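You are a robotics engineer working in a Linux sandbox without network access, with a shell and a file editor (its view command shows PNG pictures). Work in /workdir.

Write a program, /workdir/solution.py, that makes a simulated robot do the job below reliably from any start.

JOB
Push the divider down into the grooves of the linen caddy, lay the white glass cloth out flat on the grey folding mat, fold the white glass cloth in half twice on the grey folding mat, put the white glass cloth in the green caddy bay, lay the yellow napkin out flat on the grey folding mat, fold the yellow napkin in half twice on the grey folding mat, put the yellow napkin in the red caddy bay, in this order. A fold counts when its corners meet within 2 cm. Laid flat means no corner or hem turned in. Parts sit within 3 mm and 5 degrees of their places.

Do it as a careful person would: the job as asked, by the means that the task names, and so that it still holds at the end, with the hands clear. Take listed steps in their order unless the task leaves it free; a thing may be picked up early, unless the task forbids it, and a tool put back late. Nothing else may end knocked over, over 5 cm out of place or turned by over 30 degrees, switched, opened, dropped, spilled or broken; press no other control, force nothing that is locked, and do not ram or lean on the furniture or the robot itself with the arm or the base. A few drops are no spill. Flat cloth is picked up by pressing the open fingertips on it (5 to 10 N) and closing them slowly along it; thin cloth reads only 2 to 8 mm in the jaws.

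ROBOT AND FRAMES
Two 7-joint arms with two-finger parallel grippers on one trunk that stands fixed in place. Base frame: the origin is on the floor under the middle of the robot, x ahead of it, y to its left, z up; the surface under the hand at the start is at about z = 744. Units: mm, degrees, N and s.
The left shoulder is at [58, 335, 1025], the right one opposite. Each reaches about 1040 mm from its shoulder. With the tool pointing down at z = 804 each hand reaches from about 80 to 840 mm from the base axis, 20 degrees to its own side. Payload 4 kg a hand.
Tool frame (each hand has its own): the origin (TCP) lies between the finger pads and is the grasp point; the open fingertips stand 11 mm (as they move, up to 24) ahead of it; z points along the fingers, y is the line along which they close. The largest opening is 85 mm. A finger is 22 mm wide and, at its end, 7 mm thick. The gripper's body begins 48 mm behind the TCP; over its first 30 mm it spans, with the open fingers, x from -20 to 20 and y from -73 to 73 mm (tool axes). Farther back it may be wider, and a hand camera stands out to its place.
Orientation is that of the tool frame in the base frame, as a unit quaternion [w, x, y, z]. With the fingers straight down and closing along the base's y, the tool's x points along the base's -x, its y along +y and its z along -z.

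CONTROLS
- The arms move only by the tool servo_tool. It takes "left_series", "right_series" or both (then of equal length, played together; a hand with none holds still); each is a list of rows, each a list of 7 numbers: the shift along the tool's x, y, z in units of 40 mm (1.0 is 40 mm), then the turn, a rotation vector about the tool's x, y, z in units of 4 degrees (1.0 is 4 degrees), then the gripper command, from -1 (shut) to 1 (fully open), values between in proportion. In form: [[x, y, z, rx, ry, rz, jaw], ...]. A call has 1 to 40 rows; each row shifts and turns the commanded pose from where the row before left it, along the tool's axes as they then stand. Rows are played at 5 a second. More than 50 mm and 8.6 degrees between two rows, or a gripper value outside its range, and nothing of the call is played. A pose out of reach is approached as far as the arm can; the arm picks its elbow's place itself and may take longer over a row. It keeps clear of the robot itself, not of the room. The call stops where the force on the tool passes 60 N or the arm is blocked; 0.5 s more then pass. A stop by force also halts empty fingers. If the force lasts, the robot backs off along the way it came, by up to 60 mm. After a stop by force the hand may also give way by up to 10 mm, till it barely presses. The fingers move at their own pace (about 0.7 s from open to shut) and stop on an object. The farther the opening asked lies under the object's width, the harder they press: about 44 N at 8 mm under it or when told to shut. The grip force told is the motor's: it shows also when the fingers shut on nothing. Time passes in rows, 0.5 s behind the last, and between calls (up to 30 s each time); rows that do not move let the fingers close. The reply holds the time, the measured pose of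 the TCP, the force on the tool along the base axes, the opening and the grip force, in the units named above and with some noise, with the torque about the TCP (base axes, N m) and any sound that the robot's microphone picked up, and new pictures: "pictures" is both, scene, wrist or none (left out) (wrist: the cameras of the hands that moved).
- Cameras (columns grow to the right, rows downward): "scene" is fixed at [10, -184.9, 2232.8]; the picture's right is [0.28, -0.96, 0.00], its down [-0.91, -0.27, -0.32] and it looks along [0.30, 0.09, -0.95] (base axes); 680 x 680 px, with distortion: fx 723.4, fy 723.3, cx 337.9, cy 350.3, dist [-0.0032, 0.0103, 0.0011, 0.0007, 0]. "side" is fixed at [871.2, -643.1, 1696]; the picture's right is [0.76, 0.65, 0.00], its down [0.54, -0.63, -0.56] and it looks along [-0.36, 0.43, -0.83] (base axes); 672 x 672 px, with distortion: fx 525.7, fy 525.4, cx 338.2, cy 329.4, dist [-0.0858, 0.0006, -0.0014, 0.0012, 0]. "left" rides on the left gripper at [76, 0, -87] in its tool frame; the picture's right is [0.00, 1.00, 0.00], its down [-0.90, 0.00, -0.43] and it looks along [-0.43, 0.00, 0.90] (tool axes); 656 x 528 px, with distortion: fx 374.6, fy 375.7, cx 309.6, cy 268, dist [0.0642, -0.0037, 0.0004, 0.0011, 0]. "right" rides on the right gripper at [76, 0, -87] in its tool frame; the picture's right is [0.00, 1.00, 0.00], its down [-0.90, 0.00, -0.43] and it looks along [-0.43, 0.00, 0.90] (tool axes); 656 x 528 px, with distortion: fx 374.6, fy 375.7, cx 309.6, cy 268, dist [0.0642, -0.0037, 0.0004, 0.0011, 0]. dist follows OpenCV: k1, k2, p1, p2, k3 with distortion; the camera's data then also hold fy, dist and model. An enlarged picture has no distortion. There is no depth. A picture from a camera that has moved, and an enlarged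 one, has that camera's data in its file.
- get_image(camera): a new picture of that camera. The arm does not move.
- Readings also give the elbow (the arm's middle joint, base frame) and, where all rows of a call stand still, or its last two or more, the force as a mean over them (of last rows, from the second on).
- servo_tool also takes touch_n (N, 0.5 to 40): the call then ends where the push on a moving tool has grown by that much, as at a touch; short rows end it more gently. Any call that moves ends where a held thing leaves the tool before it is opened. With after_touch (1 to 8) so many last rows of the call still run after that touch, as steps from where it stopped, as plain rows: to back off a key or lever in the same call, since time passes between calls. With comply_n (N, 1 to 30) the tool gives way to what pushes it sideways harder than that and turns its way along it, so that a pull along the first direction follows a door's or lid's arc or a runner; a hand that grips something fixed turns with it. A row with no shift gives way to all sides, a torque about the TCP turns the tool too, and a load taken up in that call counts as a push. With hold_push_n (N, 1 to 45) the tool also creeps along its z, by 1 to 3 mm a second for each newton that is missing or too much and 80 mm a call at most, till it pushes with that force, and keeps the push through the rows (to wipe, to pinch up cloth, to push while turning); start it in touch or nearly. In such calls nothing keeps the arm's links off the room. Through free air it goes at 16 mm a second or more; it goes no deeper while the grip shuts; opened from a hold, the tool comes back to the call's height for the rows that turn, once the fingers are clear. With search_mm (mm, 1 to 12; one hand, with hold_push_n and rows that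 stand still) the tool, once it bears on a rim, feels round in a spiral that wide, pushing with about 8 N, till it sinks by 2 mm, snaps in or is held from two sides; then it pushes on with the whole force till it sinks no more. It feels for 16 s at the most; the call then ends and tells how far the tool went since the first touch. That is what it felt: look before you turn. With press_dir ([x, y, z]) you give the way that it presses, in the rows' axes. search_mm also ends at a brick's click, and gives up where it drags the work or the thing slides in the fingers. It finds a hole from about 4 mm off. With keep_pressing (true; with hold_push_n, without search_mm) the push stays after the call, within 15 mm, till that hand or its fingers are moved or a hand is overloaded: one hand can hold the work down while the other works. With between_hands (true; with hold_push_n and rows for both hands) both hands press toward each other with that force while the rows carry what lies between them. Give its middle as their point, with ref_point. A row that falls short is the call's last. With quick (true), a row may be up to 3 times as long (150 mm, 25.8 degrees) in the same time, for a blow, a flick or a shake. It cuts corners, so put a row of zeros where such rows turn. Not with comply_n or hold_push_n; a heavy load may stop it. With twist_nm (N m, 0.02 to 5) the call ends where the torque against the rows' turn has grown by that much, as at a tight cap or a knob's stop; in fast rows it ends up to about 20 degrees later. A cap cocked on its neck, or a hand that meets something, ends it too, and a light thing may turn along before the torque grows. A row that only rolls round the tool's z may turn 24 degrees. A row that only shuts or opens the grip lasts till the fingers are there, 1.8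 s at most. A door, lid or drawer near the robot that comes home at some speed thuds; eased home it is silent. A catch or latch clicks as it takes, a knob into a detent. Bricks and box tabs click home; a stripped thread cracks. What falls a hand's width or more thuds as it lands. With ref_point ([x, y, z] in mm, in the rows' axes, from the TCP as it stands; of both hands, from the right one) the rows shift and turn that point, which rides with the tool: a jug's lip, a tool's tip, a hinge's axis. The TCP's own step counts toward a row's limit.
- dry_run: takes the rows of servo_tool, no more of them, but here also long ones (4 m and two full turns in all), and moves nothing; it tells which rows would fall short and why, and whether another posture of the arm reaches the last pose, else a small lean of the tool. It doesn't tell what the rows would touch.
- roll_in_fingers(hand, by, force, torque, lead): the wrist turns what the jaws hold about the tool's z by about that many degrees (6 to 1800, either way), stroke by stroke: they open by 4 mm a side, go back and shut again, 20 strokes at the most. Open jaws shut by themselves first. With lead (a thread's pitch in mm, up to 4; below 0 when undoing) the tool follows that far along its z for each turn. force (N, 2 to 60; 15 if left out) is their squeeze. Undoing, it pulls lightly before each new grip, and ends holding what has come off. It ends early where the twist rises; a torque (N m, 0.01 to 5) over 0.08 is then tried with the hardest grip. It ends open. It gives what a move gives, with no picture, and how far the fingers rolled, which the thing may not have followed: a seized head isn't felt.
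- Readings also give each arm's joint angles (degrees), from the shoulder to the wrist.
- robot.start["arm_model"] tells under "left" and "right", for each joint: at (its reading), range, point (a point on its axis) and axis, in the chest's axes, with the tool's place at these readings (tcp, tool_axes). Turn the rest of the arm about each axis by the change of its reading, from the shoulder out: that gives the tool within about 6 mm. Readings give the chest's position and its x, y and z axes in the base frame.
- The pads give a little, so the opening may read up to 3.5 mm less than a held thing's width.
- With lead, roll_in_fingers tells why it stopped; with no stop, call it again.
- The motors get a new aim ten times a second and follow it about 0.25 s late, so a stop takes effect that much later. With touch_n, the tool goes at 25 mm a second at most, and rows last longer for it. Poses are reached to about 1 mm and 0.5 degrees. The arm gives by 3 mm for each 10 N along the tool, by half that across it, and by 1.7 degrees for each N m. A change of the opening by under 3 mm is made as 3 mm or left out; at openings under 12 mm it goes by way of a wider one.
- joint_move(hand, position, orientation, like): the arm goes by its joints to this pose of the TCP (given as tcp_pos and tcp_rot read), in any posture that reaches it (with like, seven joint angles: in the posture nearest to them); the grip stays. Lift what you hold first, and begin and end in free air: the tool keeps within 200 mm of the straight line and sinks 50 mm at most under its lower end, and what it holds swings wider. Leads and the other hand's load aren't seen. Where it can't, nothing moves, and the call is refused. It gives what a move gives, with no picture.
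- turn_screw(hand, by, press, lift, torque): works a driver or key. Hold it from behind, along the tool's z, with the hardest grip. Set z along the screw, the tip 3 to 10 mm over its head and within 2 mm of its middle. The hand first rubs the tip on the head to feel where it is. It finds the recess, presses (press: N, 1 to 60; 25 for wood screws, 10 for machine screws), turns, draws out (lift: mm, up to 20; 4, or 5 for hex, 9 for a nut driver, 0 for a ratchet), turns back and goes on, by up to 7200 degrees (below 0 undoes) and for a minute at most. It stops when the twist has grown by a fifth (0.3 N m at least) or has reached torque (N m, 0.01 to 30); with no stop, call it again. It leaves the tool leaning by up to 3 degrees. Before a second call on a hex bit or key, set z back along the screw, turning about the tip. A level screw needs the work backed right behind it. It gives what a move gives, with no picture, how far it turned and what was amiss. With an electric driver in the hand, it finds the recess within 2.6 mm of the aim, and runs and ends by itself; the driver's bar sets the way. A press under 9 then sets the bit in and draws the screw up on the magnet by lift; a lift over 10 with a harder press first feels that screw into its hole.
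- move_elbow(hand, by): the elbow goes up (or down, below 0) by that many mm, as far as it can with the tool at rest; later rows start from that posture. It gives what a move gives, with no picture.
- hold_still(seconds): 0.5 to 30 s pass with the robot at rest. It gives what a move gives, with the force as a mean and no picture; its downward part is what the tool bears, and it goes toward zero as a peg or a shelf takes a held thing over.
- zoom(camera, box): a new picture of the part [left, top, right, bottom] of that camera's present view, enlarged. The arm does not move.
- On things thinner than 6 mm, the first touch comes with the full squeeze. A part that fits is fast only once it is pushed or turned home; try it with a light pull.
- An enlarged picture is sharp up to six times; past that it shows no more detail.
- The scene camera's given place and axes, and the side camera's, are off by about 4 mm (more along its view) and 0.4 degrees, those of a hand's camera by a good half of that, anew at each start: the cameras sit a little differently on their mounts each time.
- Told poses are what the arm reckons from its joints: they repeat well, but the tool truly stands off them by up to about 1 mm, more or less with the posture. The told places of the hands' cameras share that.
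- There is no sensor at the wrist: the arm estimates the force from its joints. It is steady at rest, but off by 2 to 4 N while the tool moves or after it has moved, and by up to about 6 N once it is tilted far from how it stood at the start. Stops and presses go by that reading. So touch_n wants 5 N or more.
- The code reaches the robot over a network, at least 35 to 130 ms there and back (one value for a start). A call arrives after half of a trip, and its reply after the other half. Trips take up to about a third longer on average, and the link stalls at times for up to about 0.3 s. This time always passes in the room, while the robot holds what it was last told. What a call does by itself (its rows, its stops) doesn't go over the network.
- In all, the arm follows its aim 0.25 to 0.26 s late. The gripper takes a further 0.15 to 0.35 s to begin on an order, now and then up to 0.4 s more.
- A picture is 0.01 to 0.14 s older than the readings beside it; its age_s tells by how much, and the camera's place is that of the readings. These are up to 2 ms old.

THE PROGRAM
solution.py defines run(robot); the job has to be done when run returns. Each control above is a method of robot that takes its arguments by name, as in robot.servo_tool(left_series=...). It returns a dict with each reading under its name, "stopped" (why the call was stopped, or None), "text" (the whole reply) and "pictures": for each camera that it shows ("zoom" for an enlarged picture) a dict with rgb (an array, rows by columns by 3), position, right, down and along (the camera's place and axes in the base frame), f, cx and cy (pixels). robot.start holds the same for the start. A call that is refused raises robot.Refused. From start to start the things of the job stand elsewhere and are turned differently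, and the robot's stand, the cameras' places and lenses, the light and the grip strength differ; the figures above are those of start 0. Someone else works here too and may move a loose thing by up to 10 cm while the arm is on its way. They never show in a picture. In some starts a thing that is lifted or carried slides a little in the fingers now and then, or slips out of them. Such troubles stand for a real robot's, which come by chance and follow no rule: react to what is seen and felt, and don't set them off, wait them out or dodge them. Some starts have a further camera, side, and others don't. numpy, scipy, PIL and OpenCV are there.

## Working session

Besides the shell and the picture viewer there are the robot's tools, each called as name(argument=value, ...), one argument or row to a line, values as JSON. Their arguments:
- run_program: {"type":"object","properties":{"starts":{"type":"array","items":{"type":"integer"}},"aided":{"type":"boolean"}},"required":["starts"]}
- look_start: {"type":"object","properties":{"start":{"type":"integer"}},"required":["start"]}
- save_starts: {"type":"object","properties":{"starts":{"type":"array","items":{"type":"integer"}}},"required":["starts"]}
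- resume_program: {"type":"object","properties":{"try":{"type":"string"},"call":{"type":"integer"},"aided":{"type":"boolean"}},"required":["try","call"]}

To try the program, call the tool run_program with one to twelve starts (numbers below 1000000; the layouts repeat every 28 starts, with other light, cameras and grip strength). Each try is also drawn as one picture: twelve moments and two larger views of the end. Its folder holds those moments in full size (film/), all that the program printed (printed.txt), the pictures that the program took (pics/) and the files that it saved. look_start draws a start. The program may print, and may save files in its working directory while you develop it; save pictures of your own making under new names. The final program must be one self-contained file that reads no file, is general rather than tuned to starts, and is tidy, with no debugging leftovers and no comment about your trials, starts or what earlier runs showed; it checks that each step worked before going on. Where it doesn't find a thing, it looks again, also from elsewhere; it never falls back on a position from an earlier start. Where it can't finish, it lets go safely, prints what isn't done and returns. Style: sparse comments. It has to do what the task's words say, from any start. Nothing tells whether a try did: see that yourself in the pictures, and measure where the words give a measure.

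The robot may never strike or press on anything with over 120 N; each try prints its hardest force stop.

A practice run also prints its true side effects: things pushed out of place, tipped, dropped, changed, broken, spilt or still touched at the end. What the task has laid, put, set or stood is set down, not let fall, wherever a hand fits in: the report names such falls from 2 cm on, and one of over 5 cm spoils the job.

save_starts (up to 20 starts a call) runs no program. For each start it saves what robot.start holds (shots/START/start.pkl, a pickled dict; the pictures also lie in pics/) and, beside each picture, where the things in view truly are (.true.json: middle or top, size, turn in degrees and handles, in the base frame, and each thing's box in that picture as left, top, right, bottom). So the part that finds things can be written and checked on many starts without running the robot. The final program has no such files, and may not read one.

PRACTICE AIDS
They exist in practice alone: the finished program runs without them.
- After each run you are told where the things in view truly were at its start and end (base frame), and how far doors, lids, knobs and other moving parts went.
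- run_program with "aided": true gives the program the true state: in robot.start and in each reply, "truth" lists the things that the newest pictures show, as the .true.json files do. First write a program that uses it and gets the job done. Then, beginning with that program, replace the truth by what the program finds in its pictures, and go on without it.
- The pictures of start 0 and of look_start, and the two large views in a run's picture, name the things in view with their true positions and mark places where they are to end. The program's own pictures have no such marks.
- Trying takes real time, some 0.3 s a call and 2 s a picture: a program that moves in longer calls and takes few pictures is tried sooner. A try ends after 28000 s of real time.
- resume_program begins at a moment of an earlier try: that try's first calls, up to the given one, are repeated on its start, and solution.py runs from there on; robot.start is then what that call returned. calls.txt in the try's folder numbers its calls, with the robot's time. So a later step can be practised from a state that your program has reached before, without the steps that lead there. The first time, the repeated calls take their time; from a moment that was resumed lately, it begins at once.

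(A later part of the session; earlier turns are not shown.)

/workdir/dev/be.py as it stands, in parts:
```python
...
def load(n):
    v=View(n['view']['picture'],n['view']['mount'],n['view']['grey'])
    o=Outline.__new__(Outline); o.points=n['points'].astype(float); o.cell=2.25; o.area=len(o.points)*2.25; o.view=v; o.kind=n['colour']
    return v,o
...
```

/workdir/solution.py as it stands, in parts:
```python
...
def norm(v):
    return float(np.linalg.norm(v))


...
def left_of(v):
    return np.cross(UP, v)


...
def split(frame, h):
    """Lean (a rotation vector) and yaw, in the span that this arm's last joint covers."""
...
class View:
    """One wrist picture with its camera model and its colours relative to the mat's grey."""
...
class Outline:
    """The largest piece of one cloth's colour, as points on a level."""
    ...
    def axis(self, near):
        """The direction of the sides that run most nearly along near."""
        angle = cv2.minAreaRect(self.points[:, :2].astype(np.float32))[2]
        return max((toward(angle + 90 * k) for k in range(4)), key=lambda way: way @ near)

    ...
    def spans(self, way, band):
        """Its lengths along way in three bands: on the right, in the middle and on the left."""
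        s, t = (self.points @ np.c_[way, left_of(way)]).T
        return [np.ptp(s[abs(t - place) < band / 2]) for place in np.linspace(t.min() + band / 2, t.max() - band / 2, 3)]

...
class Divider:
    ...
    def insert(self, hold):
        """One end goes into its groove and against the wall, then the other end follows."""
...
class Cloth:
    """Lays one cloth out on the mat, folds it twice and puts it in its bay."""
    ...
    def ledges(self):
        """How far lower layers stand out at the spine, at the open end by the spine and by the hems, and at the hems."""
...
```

```bash
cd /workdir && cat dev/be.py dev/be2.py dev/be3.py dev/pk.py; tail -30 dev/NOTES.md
```

```text
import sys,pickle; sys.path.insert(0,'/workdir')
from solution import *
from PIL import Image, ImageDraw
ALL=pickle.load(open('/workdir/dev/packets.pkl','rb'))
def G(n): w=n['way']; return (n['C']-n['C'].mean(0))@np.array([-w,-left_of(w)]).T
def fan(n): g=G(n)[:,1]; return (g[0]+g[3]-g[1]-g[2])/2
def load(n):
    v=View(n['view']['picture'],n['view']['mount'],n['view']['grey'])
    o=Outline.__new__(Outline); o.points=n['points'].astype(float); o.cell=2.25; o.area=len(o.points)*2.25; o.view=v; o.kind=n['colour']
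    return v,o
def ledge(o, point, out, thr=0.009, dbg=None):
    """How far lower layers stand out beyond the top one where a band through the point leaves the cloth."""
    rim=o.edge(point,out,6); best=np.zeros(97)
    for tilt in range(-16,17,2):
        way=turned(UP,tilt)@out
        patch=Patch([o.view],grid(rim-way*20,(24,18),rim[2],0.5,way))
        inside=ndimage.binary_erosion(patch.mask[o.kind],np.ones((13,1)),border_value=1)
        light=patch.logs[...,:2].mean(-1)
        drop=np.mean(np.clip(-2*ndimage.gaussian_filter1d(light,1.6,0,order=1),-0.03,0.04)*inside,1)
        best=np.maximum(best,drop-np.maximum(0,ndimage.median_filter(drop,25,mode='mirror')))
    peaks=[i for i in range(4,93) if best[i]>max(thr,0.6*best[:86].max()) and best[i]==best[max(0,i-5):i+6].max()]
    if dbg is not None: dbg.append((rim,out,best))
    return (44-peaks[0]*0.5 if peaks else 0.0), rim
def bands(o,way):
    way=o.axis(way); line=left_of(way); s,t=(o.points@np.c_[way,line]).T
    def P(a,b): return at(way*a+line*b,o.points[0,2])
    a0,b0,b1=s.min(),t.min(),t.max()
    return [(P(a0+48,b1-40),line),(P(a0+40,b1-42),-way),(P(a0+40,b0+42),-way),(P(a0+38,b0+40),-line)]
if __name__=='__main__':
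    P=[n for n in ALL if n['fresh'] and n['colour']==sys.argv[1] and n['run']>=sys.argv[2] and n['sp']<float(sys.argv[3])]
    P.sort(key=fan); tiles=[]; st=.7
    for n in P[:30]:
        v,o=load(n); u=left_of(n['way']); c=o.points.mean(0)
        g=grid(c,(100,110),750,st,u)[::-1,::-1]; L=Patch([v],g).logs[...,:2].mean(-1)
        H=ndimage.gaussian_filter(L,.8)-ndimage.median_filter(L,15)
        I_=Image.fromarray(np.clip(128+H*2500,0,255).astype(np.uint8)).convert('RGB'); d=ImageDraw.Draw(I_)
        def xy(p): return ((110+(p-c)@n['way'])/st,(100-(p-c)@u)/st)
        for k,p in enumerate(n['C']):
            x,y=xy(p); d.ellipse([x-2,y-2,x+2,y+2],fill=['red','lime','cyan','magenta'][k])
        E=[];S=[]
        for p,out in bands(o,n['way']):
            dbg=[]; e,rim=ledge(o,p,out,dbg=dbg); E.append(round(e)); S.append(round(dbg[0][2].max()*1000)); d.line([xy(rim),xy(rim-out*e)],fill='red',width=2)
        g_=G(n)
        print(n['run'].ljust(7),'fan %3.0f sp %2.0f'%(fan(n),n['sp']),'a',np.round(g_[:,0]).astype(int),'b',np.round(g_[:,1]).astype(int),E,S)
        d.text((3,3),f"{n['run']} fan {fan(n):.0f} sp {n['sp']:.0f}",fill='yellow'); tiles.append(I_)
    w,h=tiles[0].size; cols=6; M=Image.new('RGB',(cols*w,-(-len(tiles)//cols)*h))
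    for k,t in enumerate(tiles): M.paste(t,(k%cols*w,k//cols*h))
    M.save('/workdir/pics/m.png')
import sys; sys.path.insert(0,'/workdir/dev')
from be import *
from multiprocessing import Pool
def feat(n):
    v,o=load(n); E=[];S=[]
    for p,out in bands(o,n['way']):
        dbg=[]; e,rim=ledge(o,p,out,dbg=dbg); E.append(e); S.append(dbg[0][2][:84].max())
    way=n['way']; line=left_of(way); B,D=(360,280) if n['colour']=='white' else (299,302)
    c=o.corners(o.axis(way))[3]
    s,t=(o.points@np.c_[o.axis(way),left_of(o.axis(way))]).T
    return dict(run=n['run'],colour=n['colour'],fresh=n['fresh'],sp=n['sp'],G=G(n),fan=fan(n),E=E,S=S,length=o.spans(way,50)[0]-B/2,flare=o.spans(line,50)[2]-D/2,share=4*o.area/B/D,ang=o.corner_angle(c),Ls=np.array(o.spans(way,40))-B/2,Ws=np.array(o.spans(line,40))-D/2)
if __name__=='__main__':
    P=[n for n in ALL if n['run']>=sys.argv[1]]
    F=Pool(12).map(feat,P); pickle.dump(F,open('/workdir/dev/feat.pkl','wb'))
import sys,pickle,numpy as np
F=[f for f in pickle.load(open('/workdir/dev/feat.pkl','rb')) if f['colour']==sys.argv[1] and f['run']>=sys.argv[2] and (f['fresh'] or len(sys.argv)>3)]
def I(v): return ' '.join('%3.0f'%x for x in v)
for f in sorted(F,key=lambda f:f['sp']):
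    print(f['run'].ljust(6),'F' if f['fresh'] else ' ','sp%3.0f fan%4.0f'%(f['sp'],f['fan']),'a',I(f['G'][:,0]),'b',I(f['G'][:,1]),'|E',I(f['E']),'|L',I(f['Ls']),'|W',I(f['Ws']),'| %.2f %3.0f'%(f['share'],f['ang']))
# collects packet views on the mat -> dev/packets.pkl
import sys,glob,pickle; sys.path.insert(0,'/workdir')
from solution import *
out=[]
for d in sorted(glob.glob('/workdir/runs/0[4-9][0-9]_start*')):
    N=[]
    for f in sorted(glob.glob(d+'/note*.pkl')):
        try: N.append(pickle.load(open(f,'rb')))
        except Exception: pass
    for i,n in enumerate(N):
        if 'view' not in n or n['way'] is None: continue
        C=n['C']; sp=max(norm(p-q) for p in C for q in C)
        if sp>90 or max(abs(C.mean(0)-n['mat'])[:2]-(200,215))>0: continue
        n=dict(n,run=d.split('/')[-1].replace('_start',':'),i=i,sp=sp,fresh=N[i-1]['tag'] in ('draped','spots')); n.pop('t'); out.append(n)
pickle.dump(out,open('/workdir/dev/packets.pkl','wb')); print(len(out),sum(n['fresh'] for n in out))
```

```bash
cd /workdir
cat > dev/bay.py <<'E'
import sys,glob,pickle; sys.path.insert(0,'/workdir')
from solution import *
from multiprocessing import Pool
def G(n): w=n['way']; return (n['C']-n['C'].mean(0))@np.array([-w,-left_of(w)]).T
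def feat(n):
    v=View(n['view']['picture'],n['view']['mount'],n['view']['grey'])
    o=Outline.__new__(Outline); o.points=n['points'].astype(float); o.cell=2.25; o.area=len(o.points)*2.25; o.view=v; o.kind=n['colour']
    c=Cloth.__new__(Cloth); c.outline=o; c.way=n['way']; c.near=n['near']
    B,D=(360,280) if n['colour']=='white' else (299,302); way=o.axis(n['way'])
    return dict(E=c.ledges(),L=np.array(o.spans(way,40))-B/2,W=np.array(o.spans(left_of(way),40))-D/2,share=4*o.area/B/D)
def J(v): return ' '.join('%3.0f'%x for x in v)
def one(d):
    N=[]
    for f in sorted(glob.glob(d+'/note*.pkl')):
        try: N.append(pickle.load(open(f,'rb')))
        except Exception: pass
    out=[]; pre=None
    for i,n in enumerate(N):
        if 'view' not in n or n['way'] is None: continue
        C=n['C']; sp=max(norm(p-q) for p in C for q in C)
        if sp>90: continue
        inbay=(C.mean(0)-n['mat'])[1]<-250
        if not inbay: pre=n; continue
        g=G(n); f=feat(n)
        s='%-7s sp%3.0f a %s b %s |E %s |L %s |W %s |%.2f z%.0f'%(d.split('/')[-1].replace('_start',':'),sp,J(g[:,0]),J(g[:,1]),J(f['E']),J(f['L']),J(f['W']),f['share'],n['t']['top_z'])
        if pre is not None and pre['colour']==n['colour']: s+='  <- sp%3.0f a %s b %s'%(max(norm(p-q) for p in pre['C'] for q in pre['C']),J(G(pre)[:,0]),J(G(pre)[:,1]))
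        pre=None
        out.append((n['colour'],sp,s))
    return out
if __name__=='__main__':
    D=[d for d in sorted(glob.glob('/workdir/runs/0[4-9][0-9]_start*')) if d.split('/')[-1]>=sys.argv[1]]
    R=sum(Pool(12).map(one,D),[])
    for col in ('white','yellow'):
        print(col)
        for r in sorted(r for r in R if r[0]==col): print(r[2])
E
python3 dev/bay.py 058
```

```text
white
060:19  sp 11 a   3  -5  -3   5 b   6  -0  -2  -4 |E   4   2   3   2 |L   2   0   2 |W   4   0   8 |1.02 z769  <- sp 19 a   9 -10  -5   6 b  -1   4   0  -3
060:21  sp 11 a   2  -6  -0   5 b   3  -1  -1  -0 |E   3   2   2   3 |L   3   2   3 |W   4   6   3 |1.03 z773  <- sp 19 a   7 -11  -0   4 b  -2   2   0  -1
060:18  sp 12 a  -0  -5   1   4 b   6  -3  -4   1 |E   7   4   2   0 |L  -1  -1   2 |W   6   5   8 |1.02 z768  <- sp 15 a   3  -9   0   6 b  -2   1  -1   2
059:15  sp 12 a   3  -3  -3   3 b   7  -0  -2  -5 |E   0   0   0   0 |L  -1  -2   0 |W   5   1   7 |1.00 z770  <- sp 12 a   6  -5  -2   1 b   3   3  -1  -5
060:20  sp 13 a   2  -7  -1   5 b   5  -1  -2  -2 |E   4   2   2   2 |L   3   1   4 |W   6   2   7 |1.02 z771  <- sp 25 a  10 -14  -4   8 b  -4   5   1  -2
058:10  sp 13 a   1  -7   0   6 b   7  -1  -1  -5 |E   0   0   0   0 |L   2  -1   3 |W   4  -1   7 |1.01 z771  <- sp 17 a   4 -10   1   5 b  -0   3   1  -4
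060:4   sp 14 a   1  -5  -1   4 b   9  -3  -4  -1 |E   7   0   0   2 |L   1   0   3 |W   5   3  11 |1.03 z770  <- sp 11 a   3  -5  -1   4 b   5  -2  -1  -2
058:11  sp 14 a   2  -6   0   3 b   7   0  -1  -6 |E   0   0   0   0 |L   2  -3   0 |W   3  -1   7 |1.00 z770  <- sp 15 a   3  -7   2   3 b   5   3   2  -9
060:17  sp 14 a   2  -3  -2   3 b   9  -0  -3  -5 |E   6   2   0   0 |L   0  -1   4 |W   5  -0  13 |1.03 z769  <- sp 14 a   6  -5  -2   1 b   7   0  -3  -4
059:24  sp 14 a   1  -3  -0   3 b   6   1   1  -8 |E   0   0   0   0 |L  -1  -4  -3 |W  -2  -3   3 |0.96 z769  <- sp 15 a   1  -5   1   3 b   3   3   2  -9
058:5   sp 15 a   1  -4  -0   4 b   6   2   0  -8 |E   0   0   0   0 |L  -1  -4  -3 |W   4  -1   5 |0.99 z769  <- sp 16 a  -2  -1   1   2 b   6   3   1  -9
059:13  sp 15 a   5  -6  -2   3 b   9  -2  -4  -2 |E   0   0   0   0 |L   2  -0   3 |W   5   1  10 |1.03 z769  <- sp 13 a   5  -7  -1   2 b   5   1  -2  -4
060:12  sp 15 a   1  -6   0   4 b  10  -2  -2  -5 |E   6   0   0   0 |L   0  -3   0 |W   5   2  10 |1.02 z771  <- sp 14 a   1  -6   1   3 b   7  -0  -1  -6
060:16  sp 16 a   5  -7  -0   3 b   7   2   0  -9 |E   2   2   3   2 |L   3  -2  -3 |W   6   0   6 |1.01 z769  <- sp 17 a   4  -7   1   2 b   5   4   1 -10
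060:6   sp 16 a   1  -3   1   1 b   9   0  -1  -7 |E   2   4   4   0 |L  -3  -5  -3 |W   4   1   9 |0.99 z774
058:13  sp 16 a   2  -5  -1   3 b   7   2   1 -10 |E   0   0   0   0 |L   1  -3  -3 |W   4  -2   3 |0.98 z768  <- sp 17 a   1  -3   1   2 b   6   3   2 -11
060:14  sp 16 a   4  -6  -1   4 b  11  -2  -4  -4 |E   6   0   3   4 |L   1   0   3 |W   5   1  13 |1.04 z770  <- sp 10 a   4  -5  -1   3 b   4   2  -3  -3
058:9   sp 17 a  -0  -6   1   5 b  11  -1  -6  -4 |E   0   0   0   0 |L   3   0   4 |W   3  -0  13 |1.02 z776  <- sp 20 a   5 -12   1   6 b   3   5  -5  -3
060:6   sp 18 a   3  -5  -0   3 b   8  -0  -1  -7 |E   3   2   3   0 |L   3  -2  -1 |W   3  -0   9 |1.01 z774  <- sp 16 a   5  -7   1   1 b   6   2   1  -9
060:3   sp 18 a   4  -5  -3   4 b   7   3   2 -12 |E   3   3   2   4 |L   2  -2  -1 |W   4   1   6 |1.00 z772  <- sp 18 a   5  -5   0   0 b   5   5   3 -13
058:15  sp 19 a  -2  -3  -0   6 b  12  -3  -3  -6 |E   0   0   0   0 |L   2  -1   1 |W   5   2  13 |1.03 z770  <- sp 13 a   1  -4  -0   4 b   7  -0  -0  -6
059:9   sp 22 a   3  -8   2   3 b  -9   1  10  -2 |E   0   0   0   0 |L   4   4  10 |W   2  -6  -0 |1.00 z780  <- sp 25 a   1  -5   4   1 b -11   0  12  -1
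058:7   sp 24 a  -6  -9   8   8 b   4  -9  -3   8 |E   0   0   0   0 |L  10   9   2 |W   3   8  11 |1.05 z773  <- sp 26 a   8 -15   2   5 b  -0  -8  -1  10
059:11  sp 29 a -10   1   2   7 b  10   1   1 -13 |E   0   0   0   0 |L  -2  -7 -11 |W  -2  -1  14 |0.93 z782  <- sp 21 a   8  -6  -2  -0 b   3   6   5 -14
060:1   sp 38 a -15   2   5   8 b  18  -3  -2 -13 |E  14  12  18   4 |L   4   1 -11 |W  -1  10  22 |1.03 z774  <- sp 17 a   6  -6  -1   1 b   1   5   4 -10
059:0   sp 40 a   9 -20   3   7 b -17  -9   7  20 |E   0   0   0   0 |L  -2   9  -2 |W   4   8  10 |1.02 z781  <- sp 57 a  15 -32   4  12 b -17 -14   8  22
059:8   sp 40 a  16 -22   2   4 b   5  -9   4   1 |E   0   0   0   0 |L  10   7   3 |W   9   3  -0 |1.04 z777  <- sp 56 a  18 -36   8  10 b -15  -1  10   5
058:8   sp 50 a -30   6  11  13 b  13  -2  -3  -7 |E   0   0   0   0 |L  14   9  -1 |W   3  16  23 |1.08 z779  <- sp 12 a   4  -5  -1   2 b  -5   2   2   1
058:24  sp 50 a -21   3   7  12 b  25  -7  -5 -12 |E   0   0   0   0 |L   6  -1  -3 |W   3  17  26 |1.05 z775  <- sp 14 a   2  -4   1   2 b   5   2   1  -9
yellow
059:8   sp 13 a   2  -3  -3   4 b   8  -5   0  -3 |E   0   0   0   0 |L  -3  -4  -5 |W  -5  -5   2 |0.93 z780  <- sp 14 a   7  -7  -2   2 b   2  -2   5  -5
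059:2   sp 14 a   2  -3  -1   2 b   7  -2  -7   2 |E   0   0   0   0 |L  -2  -2  -1 |W   4  -1   4 |0.99 z780  <- sp 12 a   4  -2  -3   1 b   4  -2  -5   3
060:12  sp 14 a  -0  -2  -2   4 b   8  -0  -6  -2 |E   3   0   0   0 |L  -1  -6  -4 |W  -1  -4   4 |0.96 z770  <- sp  7 a   3  -1  -3   2 b   0   3  -2  -2
060:18  sp 15 a   1  -3  -3   5 b   8   0  -2  -6 |E   0   0   2   0 |L   0  -1  -1 |W  -1  -5   4 |0.97 z766  <- sp 16 a   8  -4  -5   0 b  -3   6   3  -6
058:7   sp 19 a  12  -7  -6   1 b   3  -2   3  -4 |E   0   0   0   0 |L  -2  -5  -4 |W  -3  -2  -1 |0.94 z777  <- sp 39 a  23 -15 -12   4 b  -5  -0   9  -4
060:20  sp 19 a  -6  -4   8   2 b  10  -3   1  -8 |E   0  16  14   0 |L   7   6   5 |W  -6  -4  -2 |0.98 z781  <- sp 16 a   2  -7   4   2 b   3  -7   5  -1
059:15  sp 20 a  -3  -0  -1   5 b  12  -1  -6  -4 |E   0   0   0   0 |L  -1  -5  -1 |W   0  -1  10 |0.98 z769  <- sp 17 a   4  -3  -5   4 b   8  -1  -5  -3
060:1   sp 21 a   9 -12   3   1 b  -2  -0   6  -4 |E   4   3   0  10 |L   1  -4  -6 |W  -6  -4   5 |0.93 z776  <- sp 28 a  10 -18   4   4 b  -1  -2   5  -2
060:16  sp 21 a   6  -3   9 -12 b  -1  -6   6   0 |E   2   4   0   8 |L   2  -0  -6 |W  -3  -5   1 |0.96 z775  <- sp 35 a  15  -3   4 -16 b -11  -4  12   4
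059:9   sp 22 a  -8  -5   6   7 b   9  -0  -0  -8 |E   0   0   0   0 |L   6   2  -2 |W  -4  -7   4 |0.97 z775  <- sp 16 a  -5  -4   4   5 b   5  -2   3  -6
060:19  sp 22 a -13   9   9  -5 b   3   4   2  -9 |E   0  28  22   0 |L   5   7  12 |W   3  -3  -2 |1.03 z765  <- sp 22 a  -0   0   0  -0 b  -5   9   9 -13
059:24  sp 24 a  -1  -0  -2   3 b  15  -5  -9  -1 |E   0   0   0   0 |L  -3  -5  -2 |W   1  -1  14 |0.98 z768  <- sp 19 a   4  -1  -4   1 b  10  -4  -6  -0
058:15  sp 29 a  10  -7  -7   3 b  10 -14   3   1 |E   0   0   0   0 |L  -0  -7  -0 |W   1  -7  -3 |0.94 z782  <- sp 34 a  18 -17 -12  10 b  -3  -3   9  -4
059:7   sp 32 a  -6   2   2   3 b  17 -15  -9   7 |E   0   0   0   0 |L  -4  -5  -2 |W   1  10  21 |1.01 z767  <- sp 28 a   1  -2  -1   2 b  12 -16  -7  10
060:21  sp 40 a  19 -20  -3   3 b  -8  -1 -11  20 |E   8   0   0  30 |L   7   8  12 |W   1   8  14 |1.06 z782  <- sp 57 a  23 -17 -12   5 b -26   4  -6  28
060:4   sp 44 a  24 -20  -8   4 b  -1  -4  -8  13 |E  10   0   0  18 |L   8   4  12 |W  -1   6   1 |1.01 z789  <- sp 59 a  28 -24  -9   5 b -24   4  -4  24
060:6   sp 51 a -27   8   8  10 b  18   1  -1 -18 |E   4  26   6   0 |L  13   9   6 |W  -3   6  11 |1.03 z765  <- sp 26 a -11   3   2   6 b   7   3   1 -12
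060:14  sp 54 a -30  22  12  -3 b  15  -1  -2 -11 |E   8  37  22   0 |L  17   8  14 |W   0   5  -4 |1.06 z773  <- sp 32 a  -4  17   2 -15 b  -3   2   4  -3
```

```bash
cd /workdir && for d in runs/060_start*; do echo "=== $d"; grep -E "flat\?|judge|REDO|DONE|TROUBLE|divider home|THIN|strip ok|SPREAD" $d/log.txt | grep -v "gripped\|released" | sed -e 's/^\[[0-9]*\] //' | cut -c1-110; done
```

```text
=== runs/060_start1
divider home True 88
flat? [348, 276, 362, 273] 0.98 [97, 103, 98, 101] OK
strip ok
white see a [6, -6, -1, 1] b [1, 5, 4, -10] SPREAD 17 at [-121, 115, 3] 773.0 0.26 t 257
judge 3.2 5.3 0.98 OK
white see a [-15, 2, 5, 8] b [18, -3, -2, -13] SPREAD 38 at [-153, -325, 5] 774.0 0.27 t 284
DONE white 284
flat? [286, 295, 298, 294] 0.946 [90, 93, 97, 95] OK
strip ok
yellow see a [10, -18, 4, 4] b [-1, -2, 5, -2] SPREAD 28 at [-123, 87, 1] 772.0 0.27 t 432
judge 7.5 -0.6 0.938 OK
yellow see a [9, -12, 3, 1] b [-2, 0, 6, -4] SPREAD 21 at [53, -317, 4] 776.0 0.27 t 460
DONE yellow 460
=== runs/060_start12
divider home True 88
flat? [340, 275, 361, 273] 0.975 [108, 106, 94, 96] OK
strip ok
white see a [1, -6, 1, 3] b [7, 0, -1, -6] SPREAD 14 at [-98, 93, 3] 765.0 0.27 t 263
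judge 0.7 7.0 0.98 OK
white see a [1, -6, 0, 4] b [10, -2, -2, -5] SPREAD 15 at [-101, -285, 6] 771.0 0.26 t 307
DONE white 307
flat? [291, 298, 298, 298] 0.958 [94, 93, 97, 92] OK
strip ok
yellow see a [3, -1, -3, 2] b [0, 3, -2, -2] SPREAD 7 at [-96, 73, 2] 765.0 0.26 t 480
judge -2.4 -0.2 0.932 OK
yellow see a [0, -2, -2, 4] b [8, 0, -6, -2] SPREAD 14 at [84, -299, 6] 770.0 0.27 t 514
DONE yellow 514
=== runs/060_start14
divider home True 88
flat? [348, 275, 363, 277] 0.989 [99, 101, 99, 95] OK
strip ok
white see a [4, -5, -1, 3] b [4, 2, -3, -3] SPREAD 10 at [-119, 115, 3] 770.0 0.26 t 280
judge 5.2 5.8 1.013 OK
white see a [4, -6, -1, 4] b [11, -2, -4, -4] SPREAD 16 at [-147, -291, 5] 770.0 0.27 t 324
DONE white 324
flat? [279, 281, 297, 293] 0.882 [92, 96, 100, 98] NO
flat? [294, 293, 289, 281] 0.939 [92, 95, 106, 107] OK
strip ok
yellow see a [-4, 17, 2, -15] b [-3, 2, 4, -3] SPREAD 32 at [-129, 86, 2] 767.0 0.28 t 529
judge 4.4 2.2 0.972 OK
yellow see a [-30, 22, 12, -3] b [15, -1, -2, -11] SPREAD 54 at [51, -304, 5] 773.0 0.28 t 559
DONE yellow 559
=== runs/060_start16
divider home True 94
flat? [348, 276, 363, 277] 0.991 [94, 101, 99, 99] OK
strip ok
white see a [4, -7, 1, 2] b [5, 4, 1, -10] SPREAD 17 at [-81, 45, 4] 764.0 0.26 t 248
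judge 4.8 5.0 0.991 OK
white see a [5, -7, 0, 3] b [7, 2, 0, -9] SPREAD 16 at [-111, -285, 6] 769.0 0.26 t 273
DONE white 273
flat? [294, 300, 299, 299] 0.969 [93, 96, 97, 93] OK
strip ok
yellow see a [15, -3, 4, -16] b [-11, -4, 12, 4] SPREAD 35 at [-80, 44, 1] 769.0 0.26 t 470
judge 5.1 0.7 0.948 OK
yellow see a [6, -3, 9, -12] b [-1, -6, 6, 0] SPREAD 21 at [87, -317, 4] 775.0 0.27 t 503
DONE yellow 503
=== runs/060_start17
divider home True 89
flat? [354, 265, 317, 254] 0.894 [104, 100, 151, 101] NO
flat? [351, 259, 349, 277] 0.934 [102, 102, 109, 101] OK
strip ok
judge 2.3 51.4 1.223 REDO
flat? [344, 269, 359, 267] 0.966 [106, 110, 97, 98] OK
strip ok
white see a [6, -5, -2, 1] b [7, 0, -3, -4] SPREAD 14 at [-118, 113, 2] 765.0 0.27 t 514
judge 2.9 10.3 1.016 OK
white see a [2, -3, -2, 3] b [9, 0, -3, -5] SPREAD 14 at [-101, -294, 6] 769.0 0.27 t 542
DONE white 542
flat? [289, 294, 300, 291] 0.951 [93, 95, 97, 93] OK
strip ok
yellow see a [4, -1, -5, 2] b [10, -11, -11, 12] SPREAD 23 at [-118, 88, 1] 772.0 0.28 t 715
yellow see a [19, -16, -17, 13] b [-10, 13, 8, -11] SPREAD 43 at [-98, 107, 1] 772.0 0.28 t 726
judge 12.0 12.4 0.975 REDO
TROUBLE time
=== runs/060_start18
divider home True 148
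flat? [343, 274, 363, 273] 0.977 [104, 104, 95, 96] OK
strip ok
white see a [3, -9, 0, 6] b [-2, 1, -1, 2] SPREAD 15 at [-85, 44, 4] 774.0 0.27 t 321
judge -0.1 7.2 0.999 OK
white see a [0, -5, 1, 4] b [6, -3, -4, 1] SPREAD 12 at [-58, -469, 6] 768.0 0.27 t 360
DONE white 360
flat? [285, 291, 300, 295] 0.945 [86, 97, 93, 96] OK
strip ok
yellow see a [8, -4, -5, 0] b [-3, 6, 3, -6] SPREAD 16 at [-99, 47, 2] 760.0 0.26 t 545
judge 4.5 4.3 0.953 OK
yellow see a [1, -3, -3, 5] b [8, 0, -2, -6] SPREAD 15 at [-36, -678, 5] 766.0 0.27 t 597
DONE yellow 597
=== runs/060_start19
divider home True 89
flat? [341, 278, 365, 276] 0.986 [108, 104, 97, 99] OK
strip ok
white see a [1, -5, 0, 4] b [10, -5, -7, 2] SPREAD 16 at [-118, 90, 3] 770.0 0.28 t 270
white see a [9, -10, -5, 6] b [-1, 4, 0, -3] SPREAD 19 at [-111, 97, 2] 767.0 0.27 t 280
judge 4.4 3.9 1.02 OK
white see a [3, -5, -3, 5] b [6, 0, -2, -4] SPREAD 11 at [-119, -297, 6] 769.0 0.27 t 307
DONE white 307
flat? [287, 296, 298, 294] 0.953 [94, 96, 97, 97] OK
strip ok
yellow see a [3, -1, -1, -1] b [-12, 11, 11, -10] SPREAD 24 at [-109, 74, 2] 767.0 0.28 t 482
yellow see a [0, 0, 0, 0] b [-5, 9, 9, -13] SPREAD 22 at [-111, 73, 2] 766.0 0.27 t 492
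judge -3.0 1.0 0.967 OK
yellow see a [-13, 9, 9, -5] b [3, 4, 2, -9] SPREAD 22 at [70, -319, 6] 765.0 0.29 t 519
DONE yellow 519
=== runs/060_start20
divider home True 88
flat? [356, 281, 364, 272] 1.002 [108, 106, 95, 100] OK
strip ok
white see a [5, -9, 0, 4] b [4, -5, -6, 6] SPREAD 18 at [-125, 117, 3] 766.0 0.28 t 258
white see a [10, -14, -4, 8] b [-4, 5, 1, -2] SPREAD 25 at [-117, 124, 2] 767.0 0.27 t 267
judge 7.7 6.6 1.03 OK
white see a [2, -7, -1, 5] b [5, -1, -2, -2] SPREAD 13 at [-117, -273, 6] 771.0 0.26 t 294
DONE white 294
flat? [296, 296, 300, 299] 0.973 [92, 102, 100, 98] OK
strip ok
yellow see a [5, -10, 3, 2] b [2, -5, 5, -1] SPREAD 17 at [-116, 86, 2] 771.0 0.26 t 463
judge 3.9 -1.7 0.954 OK
THIN NOSE
yellow see a [2, -7, 4, 2] b [3, -7, 5, -1] SPREAD 16 at [-116, 87, 2] 769.0 0.26 t 489
yellow see a [-6, -4, 8, 2] b [10, -3, 1, -8] SPREAD 19 at [101, -297, 6] 781.0 0.27 t 517
DONE yellow 517
=== runs/060_start21
divider home True 89
flat? [351, 273, 362, 277] 0.995 [97, 105, 104, 102] OK
strip ok
white see a [7, -11, 0, 4] b [-2, 2, 0, -1] SPREAD 19 at [-94, 93, 2] 770.0 0.27 t 279
judge 6.5 7.7 1.026 OK
white see a [2, -6, 0, 5] b [3, -1, -1, 0] SPREAD 11 at [-108, -280, 6] 773.0 0.28 t 325
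DONE white 325
flat? [286, 295, 300, 292] 0.958 [106, 97, 93, 95] OK
strip ok
yellow see a [8, -11, -6, 9] b [15, -12, -21, 18] SPREAD 42 at [-92, 68, 1] 776.0 0.29 t 494
yellow see a [23, -17, -12, 5] b [-26, 4, -6, 28] SPREAD 57 at [-77, 77, 1] 780.0 0.29 t 506
judge -16.1 13.3 1.01 OK
yellow see a [19, -20, -3, 3] b [-8, -1, -11, 20] SPREAD 40 at [95, -300, 4] 782.0 0.29 t 533
DONE yellow 533
=== runs/060_start3
divider home True 141
flat? [348, 278, 363, 276] 0.995 [108, 108, 98, 98] OK
strip ok
white see a [7, -22, 5, 10] b [5, 20, -13, -12] SPREAD 45 at [-129, 108, 2] 774.0 0.28 t 321
judge 8.3 16.6 1.062 REDO
flat? [355, 277, 353, 277] 0.974 [102, 102, 101, 104] OK
strip ok
white see a [5, -5, 0, 0] b [5, 5, 3, -13] SPREAD 18 at [-112, 117, 4] 766.0 0.26 t 540
judge 4.6 5.0 0.995 OK
white see a [4, -5, -3, 4] b [7, 3, 2, -12] SPREAD 18 at [92, -297, 6] 772.0 0.26 t 572
DONE white 572
flat? [279, 271, 299, 294] 0.92 [92, 95, 95, 95] NO
flat? [284, 285, 290, 290] 0.945 [97, 101, 100, 99] OK
strip ok
yellow see a [8, -13, 2, 2] b [9, -22, 5, 8] SPREAD 38 at [-102, 102, 1] 777.0 0.26 t 790
yellow see a [16, -19, -4, 8] b [-7, -7, 19, -4] SPREAD 35 at [-89, 111, 1] 774.0 0.27 t 801
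judge 10.4 11.1 1.001 REDO
TROUBLE time
=== runs/060_start4
divider home True 92
flat? [348, 274, 363, 274] 0.983 [107, 99, 101, 97] OK
strip ok
white see a [3, -5, -1, 4] b [5, -2, -1, -2] SPREAD 11 at [-116, 121, 3] 766.0 0.28 t 262
judge 0.3 5.3 1.006 OK
white see a [1, -5, -1, 4] b [9, -3, -4, -1] SPREAD 14 at [-112, -279, 6] 770.0 0.27 t 290
DONE white 290
flat? [284, 295, 298, 294] 0.944 [93, 92, 96, 91] OK
strip ok
yellow see a [11, -17, -2, 8] b [12, -10, -18, 16] SPREAD 36 at [-111, 86, 2] 775.0 0.29 t 455
yellow see a [28, -24, -9, 5] b [-24, 4, -4, 24] SPREAD 59 at [-98, 95, 1] 786.0 0.29 t 468
judge -12.7 11.0 1.028 OK
yellow see a [24, -20, -8, 4] b [-1, -4, -8, 13] SPREAD 44 at [75, -313, 4] 789.0 0.28 t 504
DONE yellow 504
=== runs/060_start6
divider home False 88
divider home True 183
flat? [353, 277, 363, 281] 0.998 [97, 110, 94, 101] OK
strip ok
white see a [5, -7, 1, 1] b [6, 2, 1, -9] SPREAD 16 at [-103, 98, 2] 768.0 0.26 t 352
judge 4.6 4.8 0.987 OK
white see a [3, -5, 0, 3] b [8, 0, -1, -7] SPREAD 18 at [-42, -269, 10] 774.0 0.26 t 385
white see a [1, -3, 1, 1] b [9, 0, -1, -7] SPREAD 16 at [-42, -267, 8] 774.0 0.26 t 394
DONE white 394
flat? [282, 294, 301, 296] 0.951 [93, 92, 93, 93] OK
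strip ok
yellow see a [3, 0, -1, -2] b [-8, 9, 7, -9] SPREAD 18 at [-113, 72, 2] 765.0 0.27 t 551
yellow see a [-4, 2, 1, 0] b [1, 6, 4, -12] SPREAD 18 at [-116, 70, 2] 764.0 0.27 t 560
judge -2.5 -0.1 0.946 OK
THIN NOSE
yellow see a [-11, 3, 2, 6] b [7, 3, 1, -12] SPREAD 26 at [-120, 74, 2] 761.0 0.26 t 585
yellow see a [-27, 8, 8, 10] b [18, 1, -1, -18] SPREAD 51 at [-23, -478, 4] 765.0 0.29 t 616
DONE yellow 616
```

```bash
cd /workdir && for n in 3 17 12; do echo == $n; grep -E " t [0-9]+" runs/060_start$n/log.txt | sed -E 's/^\[([0-9]+)\].* t ([0-9]+).*/\1 \2/' | awk '{ if (NR>1 && $2-p2>5) printf "%d:%d(%.1f) ", $1,$2,($1-p1)/($2-p2); p1=$1; p2=$2 }'; echo; done; nproc; cat runs/060_start12/calls.txt | awk 'NR%1==0' | cut -c1-110 | sed -n '60,175p'
```

```text
== 3
261:166(2.6) 414:210(3.5) 529:248(3.0) 574:266(2.5) 736:321(2.9) 812:343(3.5) 843:362(1.6) 867:373(2.2) 991:416(2.9) 1110:456(3.0) 1155:474(2.5) 1184:486(2.4) 1353:540(3.1) 1400:557(2.8) 1515:570(8.8) 1529:580(1.4) 1555:594(1.9) 1686:636(3.1) 1817:680(3.0) 1941:720(3.1) 1989:738(2.7) 2161:790(3.3) 2200:801(3.5) 2278:823(3.5) 2333:843(2.8) 
== 17
177:113(2.1) 318:154(3.4) 457:193(3.6) 590:231(3.5) 636:248(2.7) 896:312(4.1) 957:333(2.9) 994:352(1.9) 1120:392(3.1) 1245:432(3.1) 1291:450(2.6) 1315:461(2.2) 1492:514(3.3) 1535:529(2.9) 1592:540(5.2) 1607:549(1.4) 1645:563(2.7) 1778:607(3.0) 1903:644(3.4) 1946:663(2.3) 2117:715(3.3) 2158:726(3.7) 2228:745(3.7) 2271:765(2.1) 
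== 12
177:112(2.2) 316:155(3.2) 439:193(3.2) 478:210(2.3) 647:263(3.2) 774:295(4.0) 855:305(8.1) 870:314(1.7) 900:329(2.0) 1033:372(3.1) 1153:411(3.1) 1193:428(2.4) 1366:480(3.3) 1443:503(3.3) 1509:513(6.6) 
2
60 155.0 s servo_tool
61 158.7 s servo_tool
62 159.7 s servo_tool
63 161.1 s servo_tool
64 163.7 s servo_tool
65 169.2 s servo_tool
66 171.3 s servo_tool
67 172.5 s servo_tool
68 173.7 s servo_tool
69 175.4 s servo_tool
70 178.0 s servo_tool
71 182.0 s servo_tool
72 183.7 s servo_tool
73 184.9 s servo_tool
74 185.9 s servo_tool
75 190.1 s servo_tool
76 193.4 s servo_tool
77 196.7 s servo_tool
78 197.6 s servo_tool
79 199.2 s servo_tool
80 200.3 s servo_tool
81 201.2 s servo_tool
82 203.2 s servo_tool
83 204.0 s servo_tool
84 205.5 s servo_tool
85 206.3 s servo_tool
86 207.1 s servo_tool
87 210.4 s servo_tool
88 217.3 s servo_tool
89 218.4 s servo_tool
90 220.5 s servo_tool
91 224.0 s servo_tool
92 225.1 s servo_tool
93 230.7 s servo_tool
94 232.4 s servo_tool
95 233.6 s servo_tool
96 234.6 s servo_tool
97 237.2 s servo_tool
98 240.6 s servo_tool
99 246.3 s servo_tool
100 247.7 s servo_tool
101 249.9 s servo_tool
102 253.3 s servo_tool
103 259.9 s servo_tool
104 263.1 s servo_tool
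105 267.4 s servo_tool
106 271.4 s servo_tool
107 272.4 s servo_tool
108 273.8 s servo_tool
109 275.3 s servo_tool
110 276.5 s servo_tool
111 282.2 s servo_tool
112 283.4 s servo_tool
113 288.9 s servo_tool
114 289.7 s servo_tool
115 295.3 s servo_tool
116 303.4 s servo_tool
117 304.4 s servo_tool
118 305.4 s servo_tool
119 307.2 s servo_tool
120 308.6 s servo_tool
121 311.0 s servo_tool
122 312.7 s servo_tool
123 314.1 s servo_tool
124 317.6 s servo_tool
125 318.3 s servo_tool
126 319.9 s servo_tool
127 324.7 s servo_tool
128 325.4 s servo_tool
129 328.6 s servo_tool
130 333.6 s servo_tool
131 334.5 s servo_tool
132 335.9 s servo_tool
133 337.5 s servo_tool
134 343.1 s servo_tool
135 344.8 s servo_tool
136 345.9 s servo_tool
137 347.9 s servo_tool
138 354.7 s servo_tool
139 361.1 s servo_tool
140 362.3 s servo_tool
141 363.7 s servo_tool
142 365.7 s servo_tool
143 366.6 s servo_tool
144 369.3 s servo_tool
145 372.1 s servo_tool
146 376.2 s servo_tool
147 377.1 s servo_tool
148 378.5 s servo_tool
149 381.9 s servo_tool
150 387.4 s servo_tool
151 389.1 s servo_tool
152 390.3 s servo_tool
153 391.3 s servo_tool
154 393.3 s servo_tool
155 395.9 s servo_tool
156 400.2 s servo_tool
157 401.4 s servo_tool
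158 402.6 s servo_tool
159 403.6 s servo_tool
160 407.7 s servo_tool
161 411.3 s servo_tool
162 414.6 s servo_tool
163 415.3 s servo_tool
164 416.9 s servo_tool
165 417.9 s servo_tool
166 418.7 s servo_tool
167 420.6 s servo_tool
168 421.4 s servo_tool
169 423.0 s servo_tool
170 424.1 s servo_tool
171 424.9 s servo_tool
172 428.3 s servo_tool
173 435.1 s servo_tool
174 436.1 s servo_tool
175 438.0 s servo_tool
```

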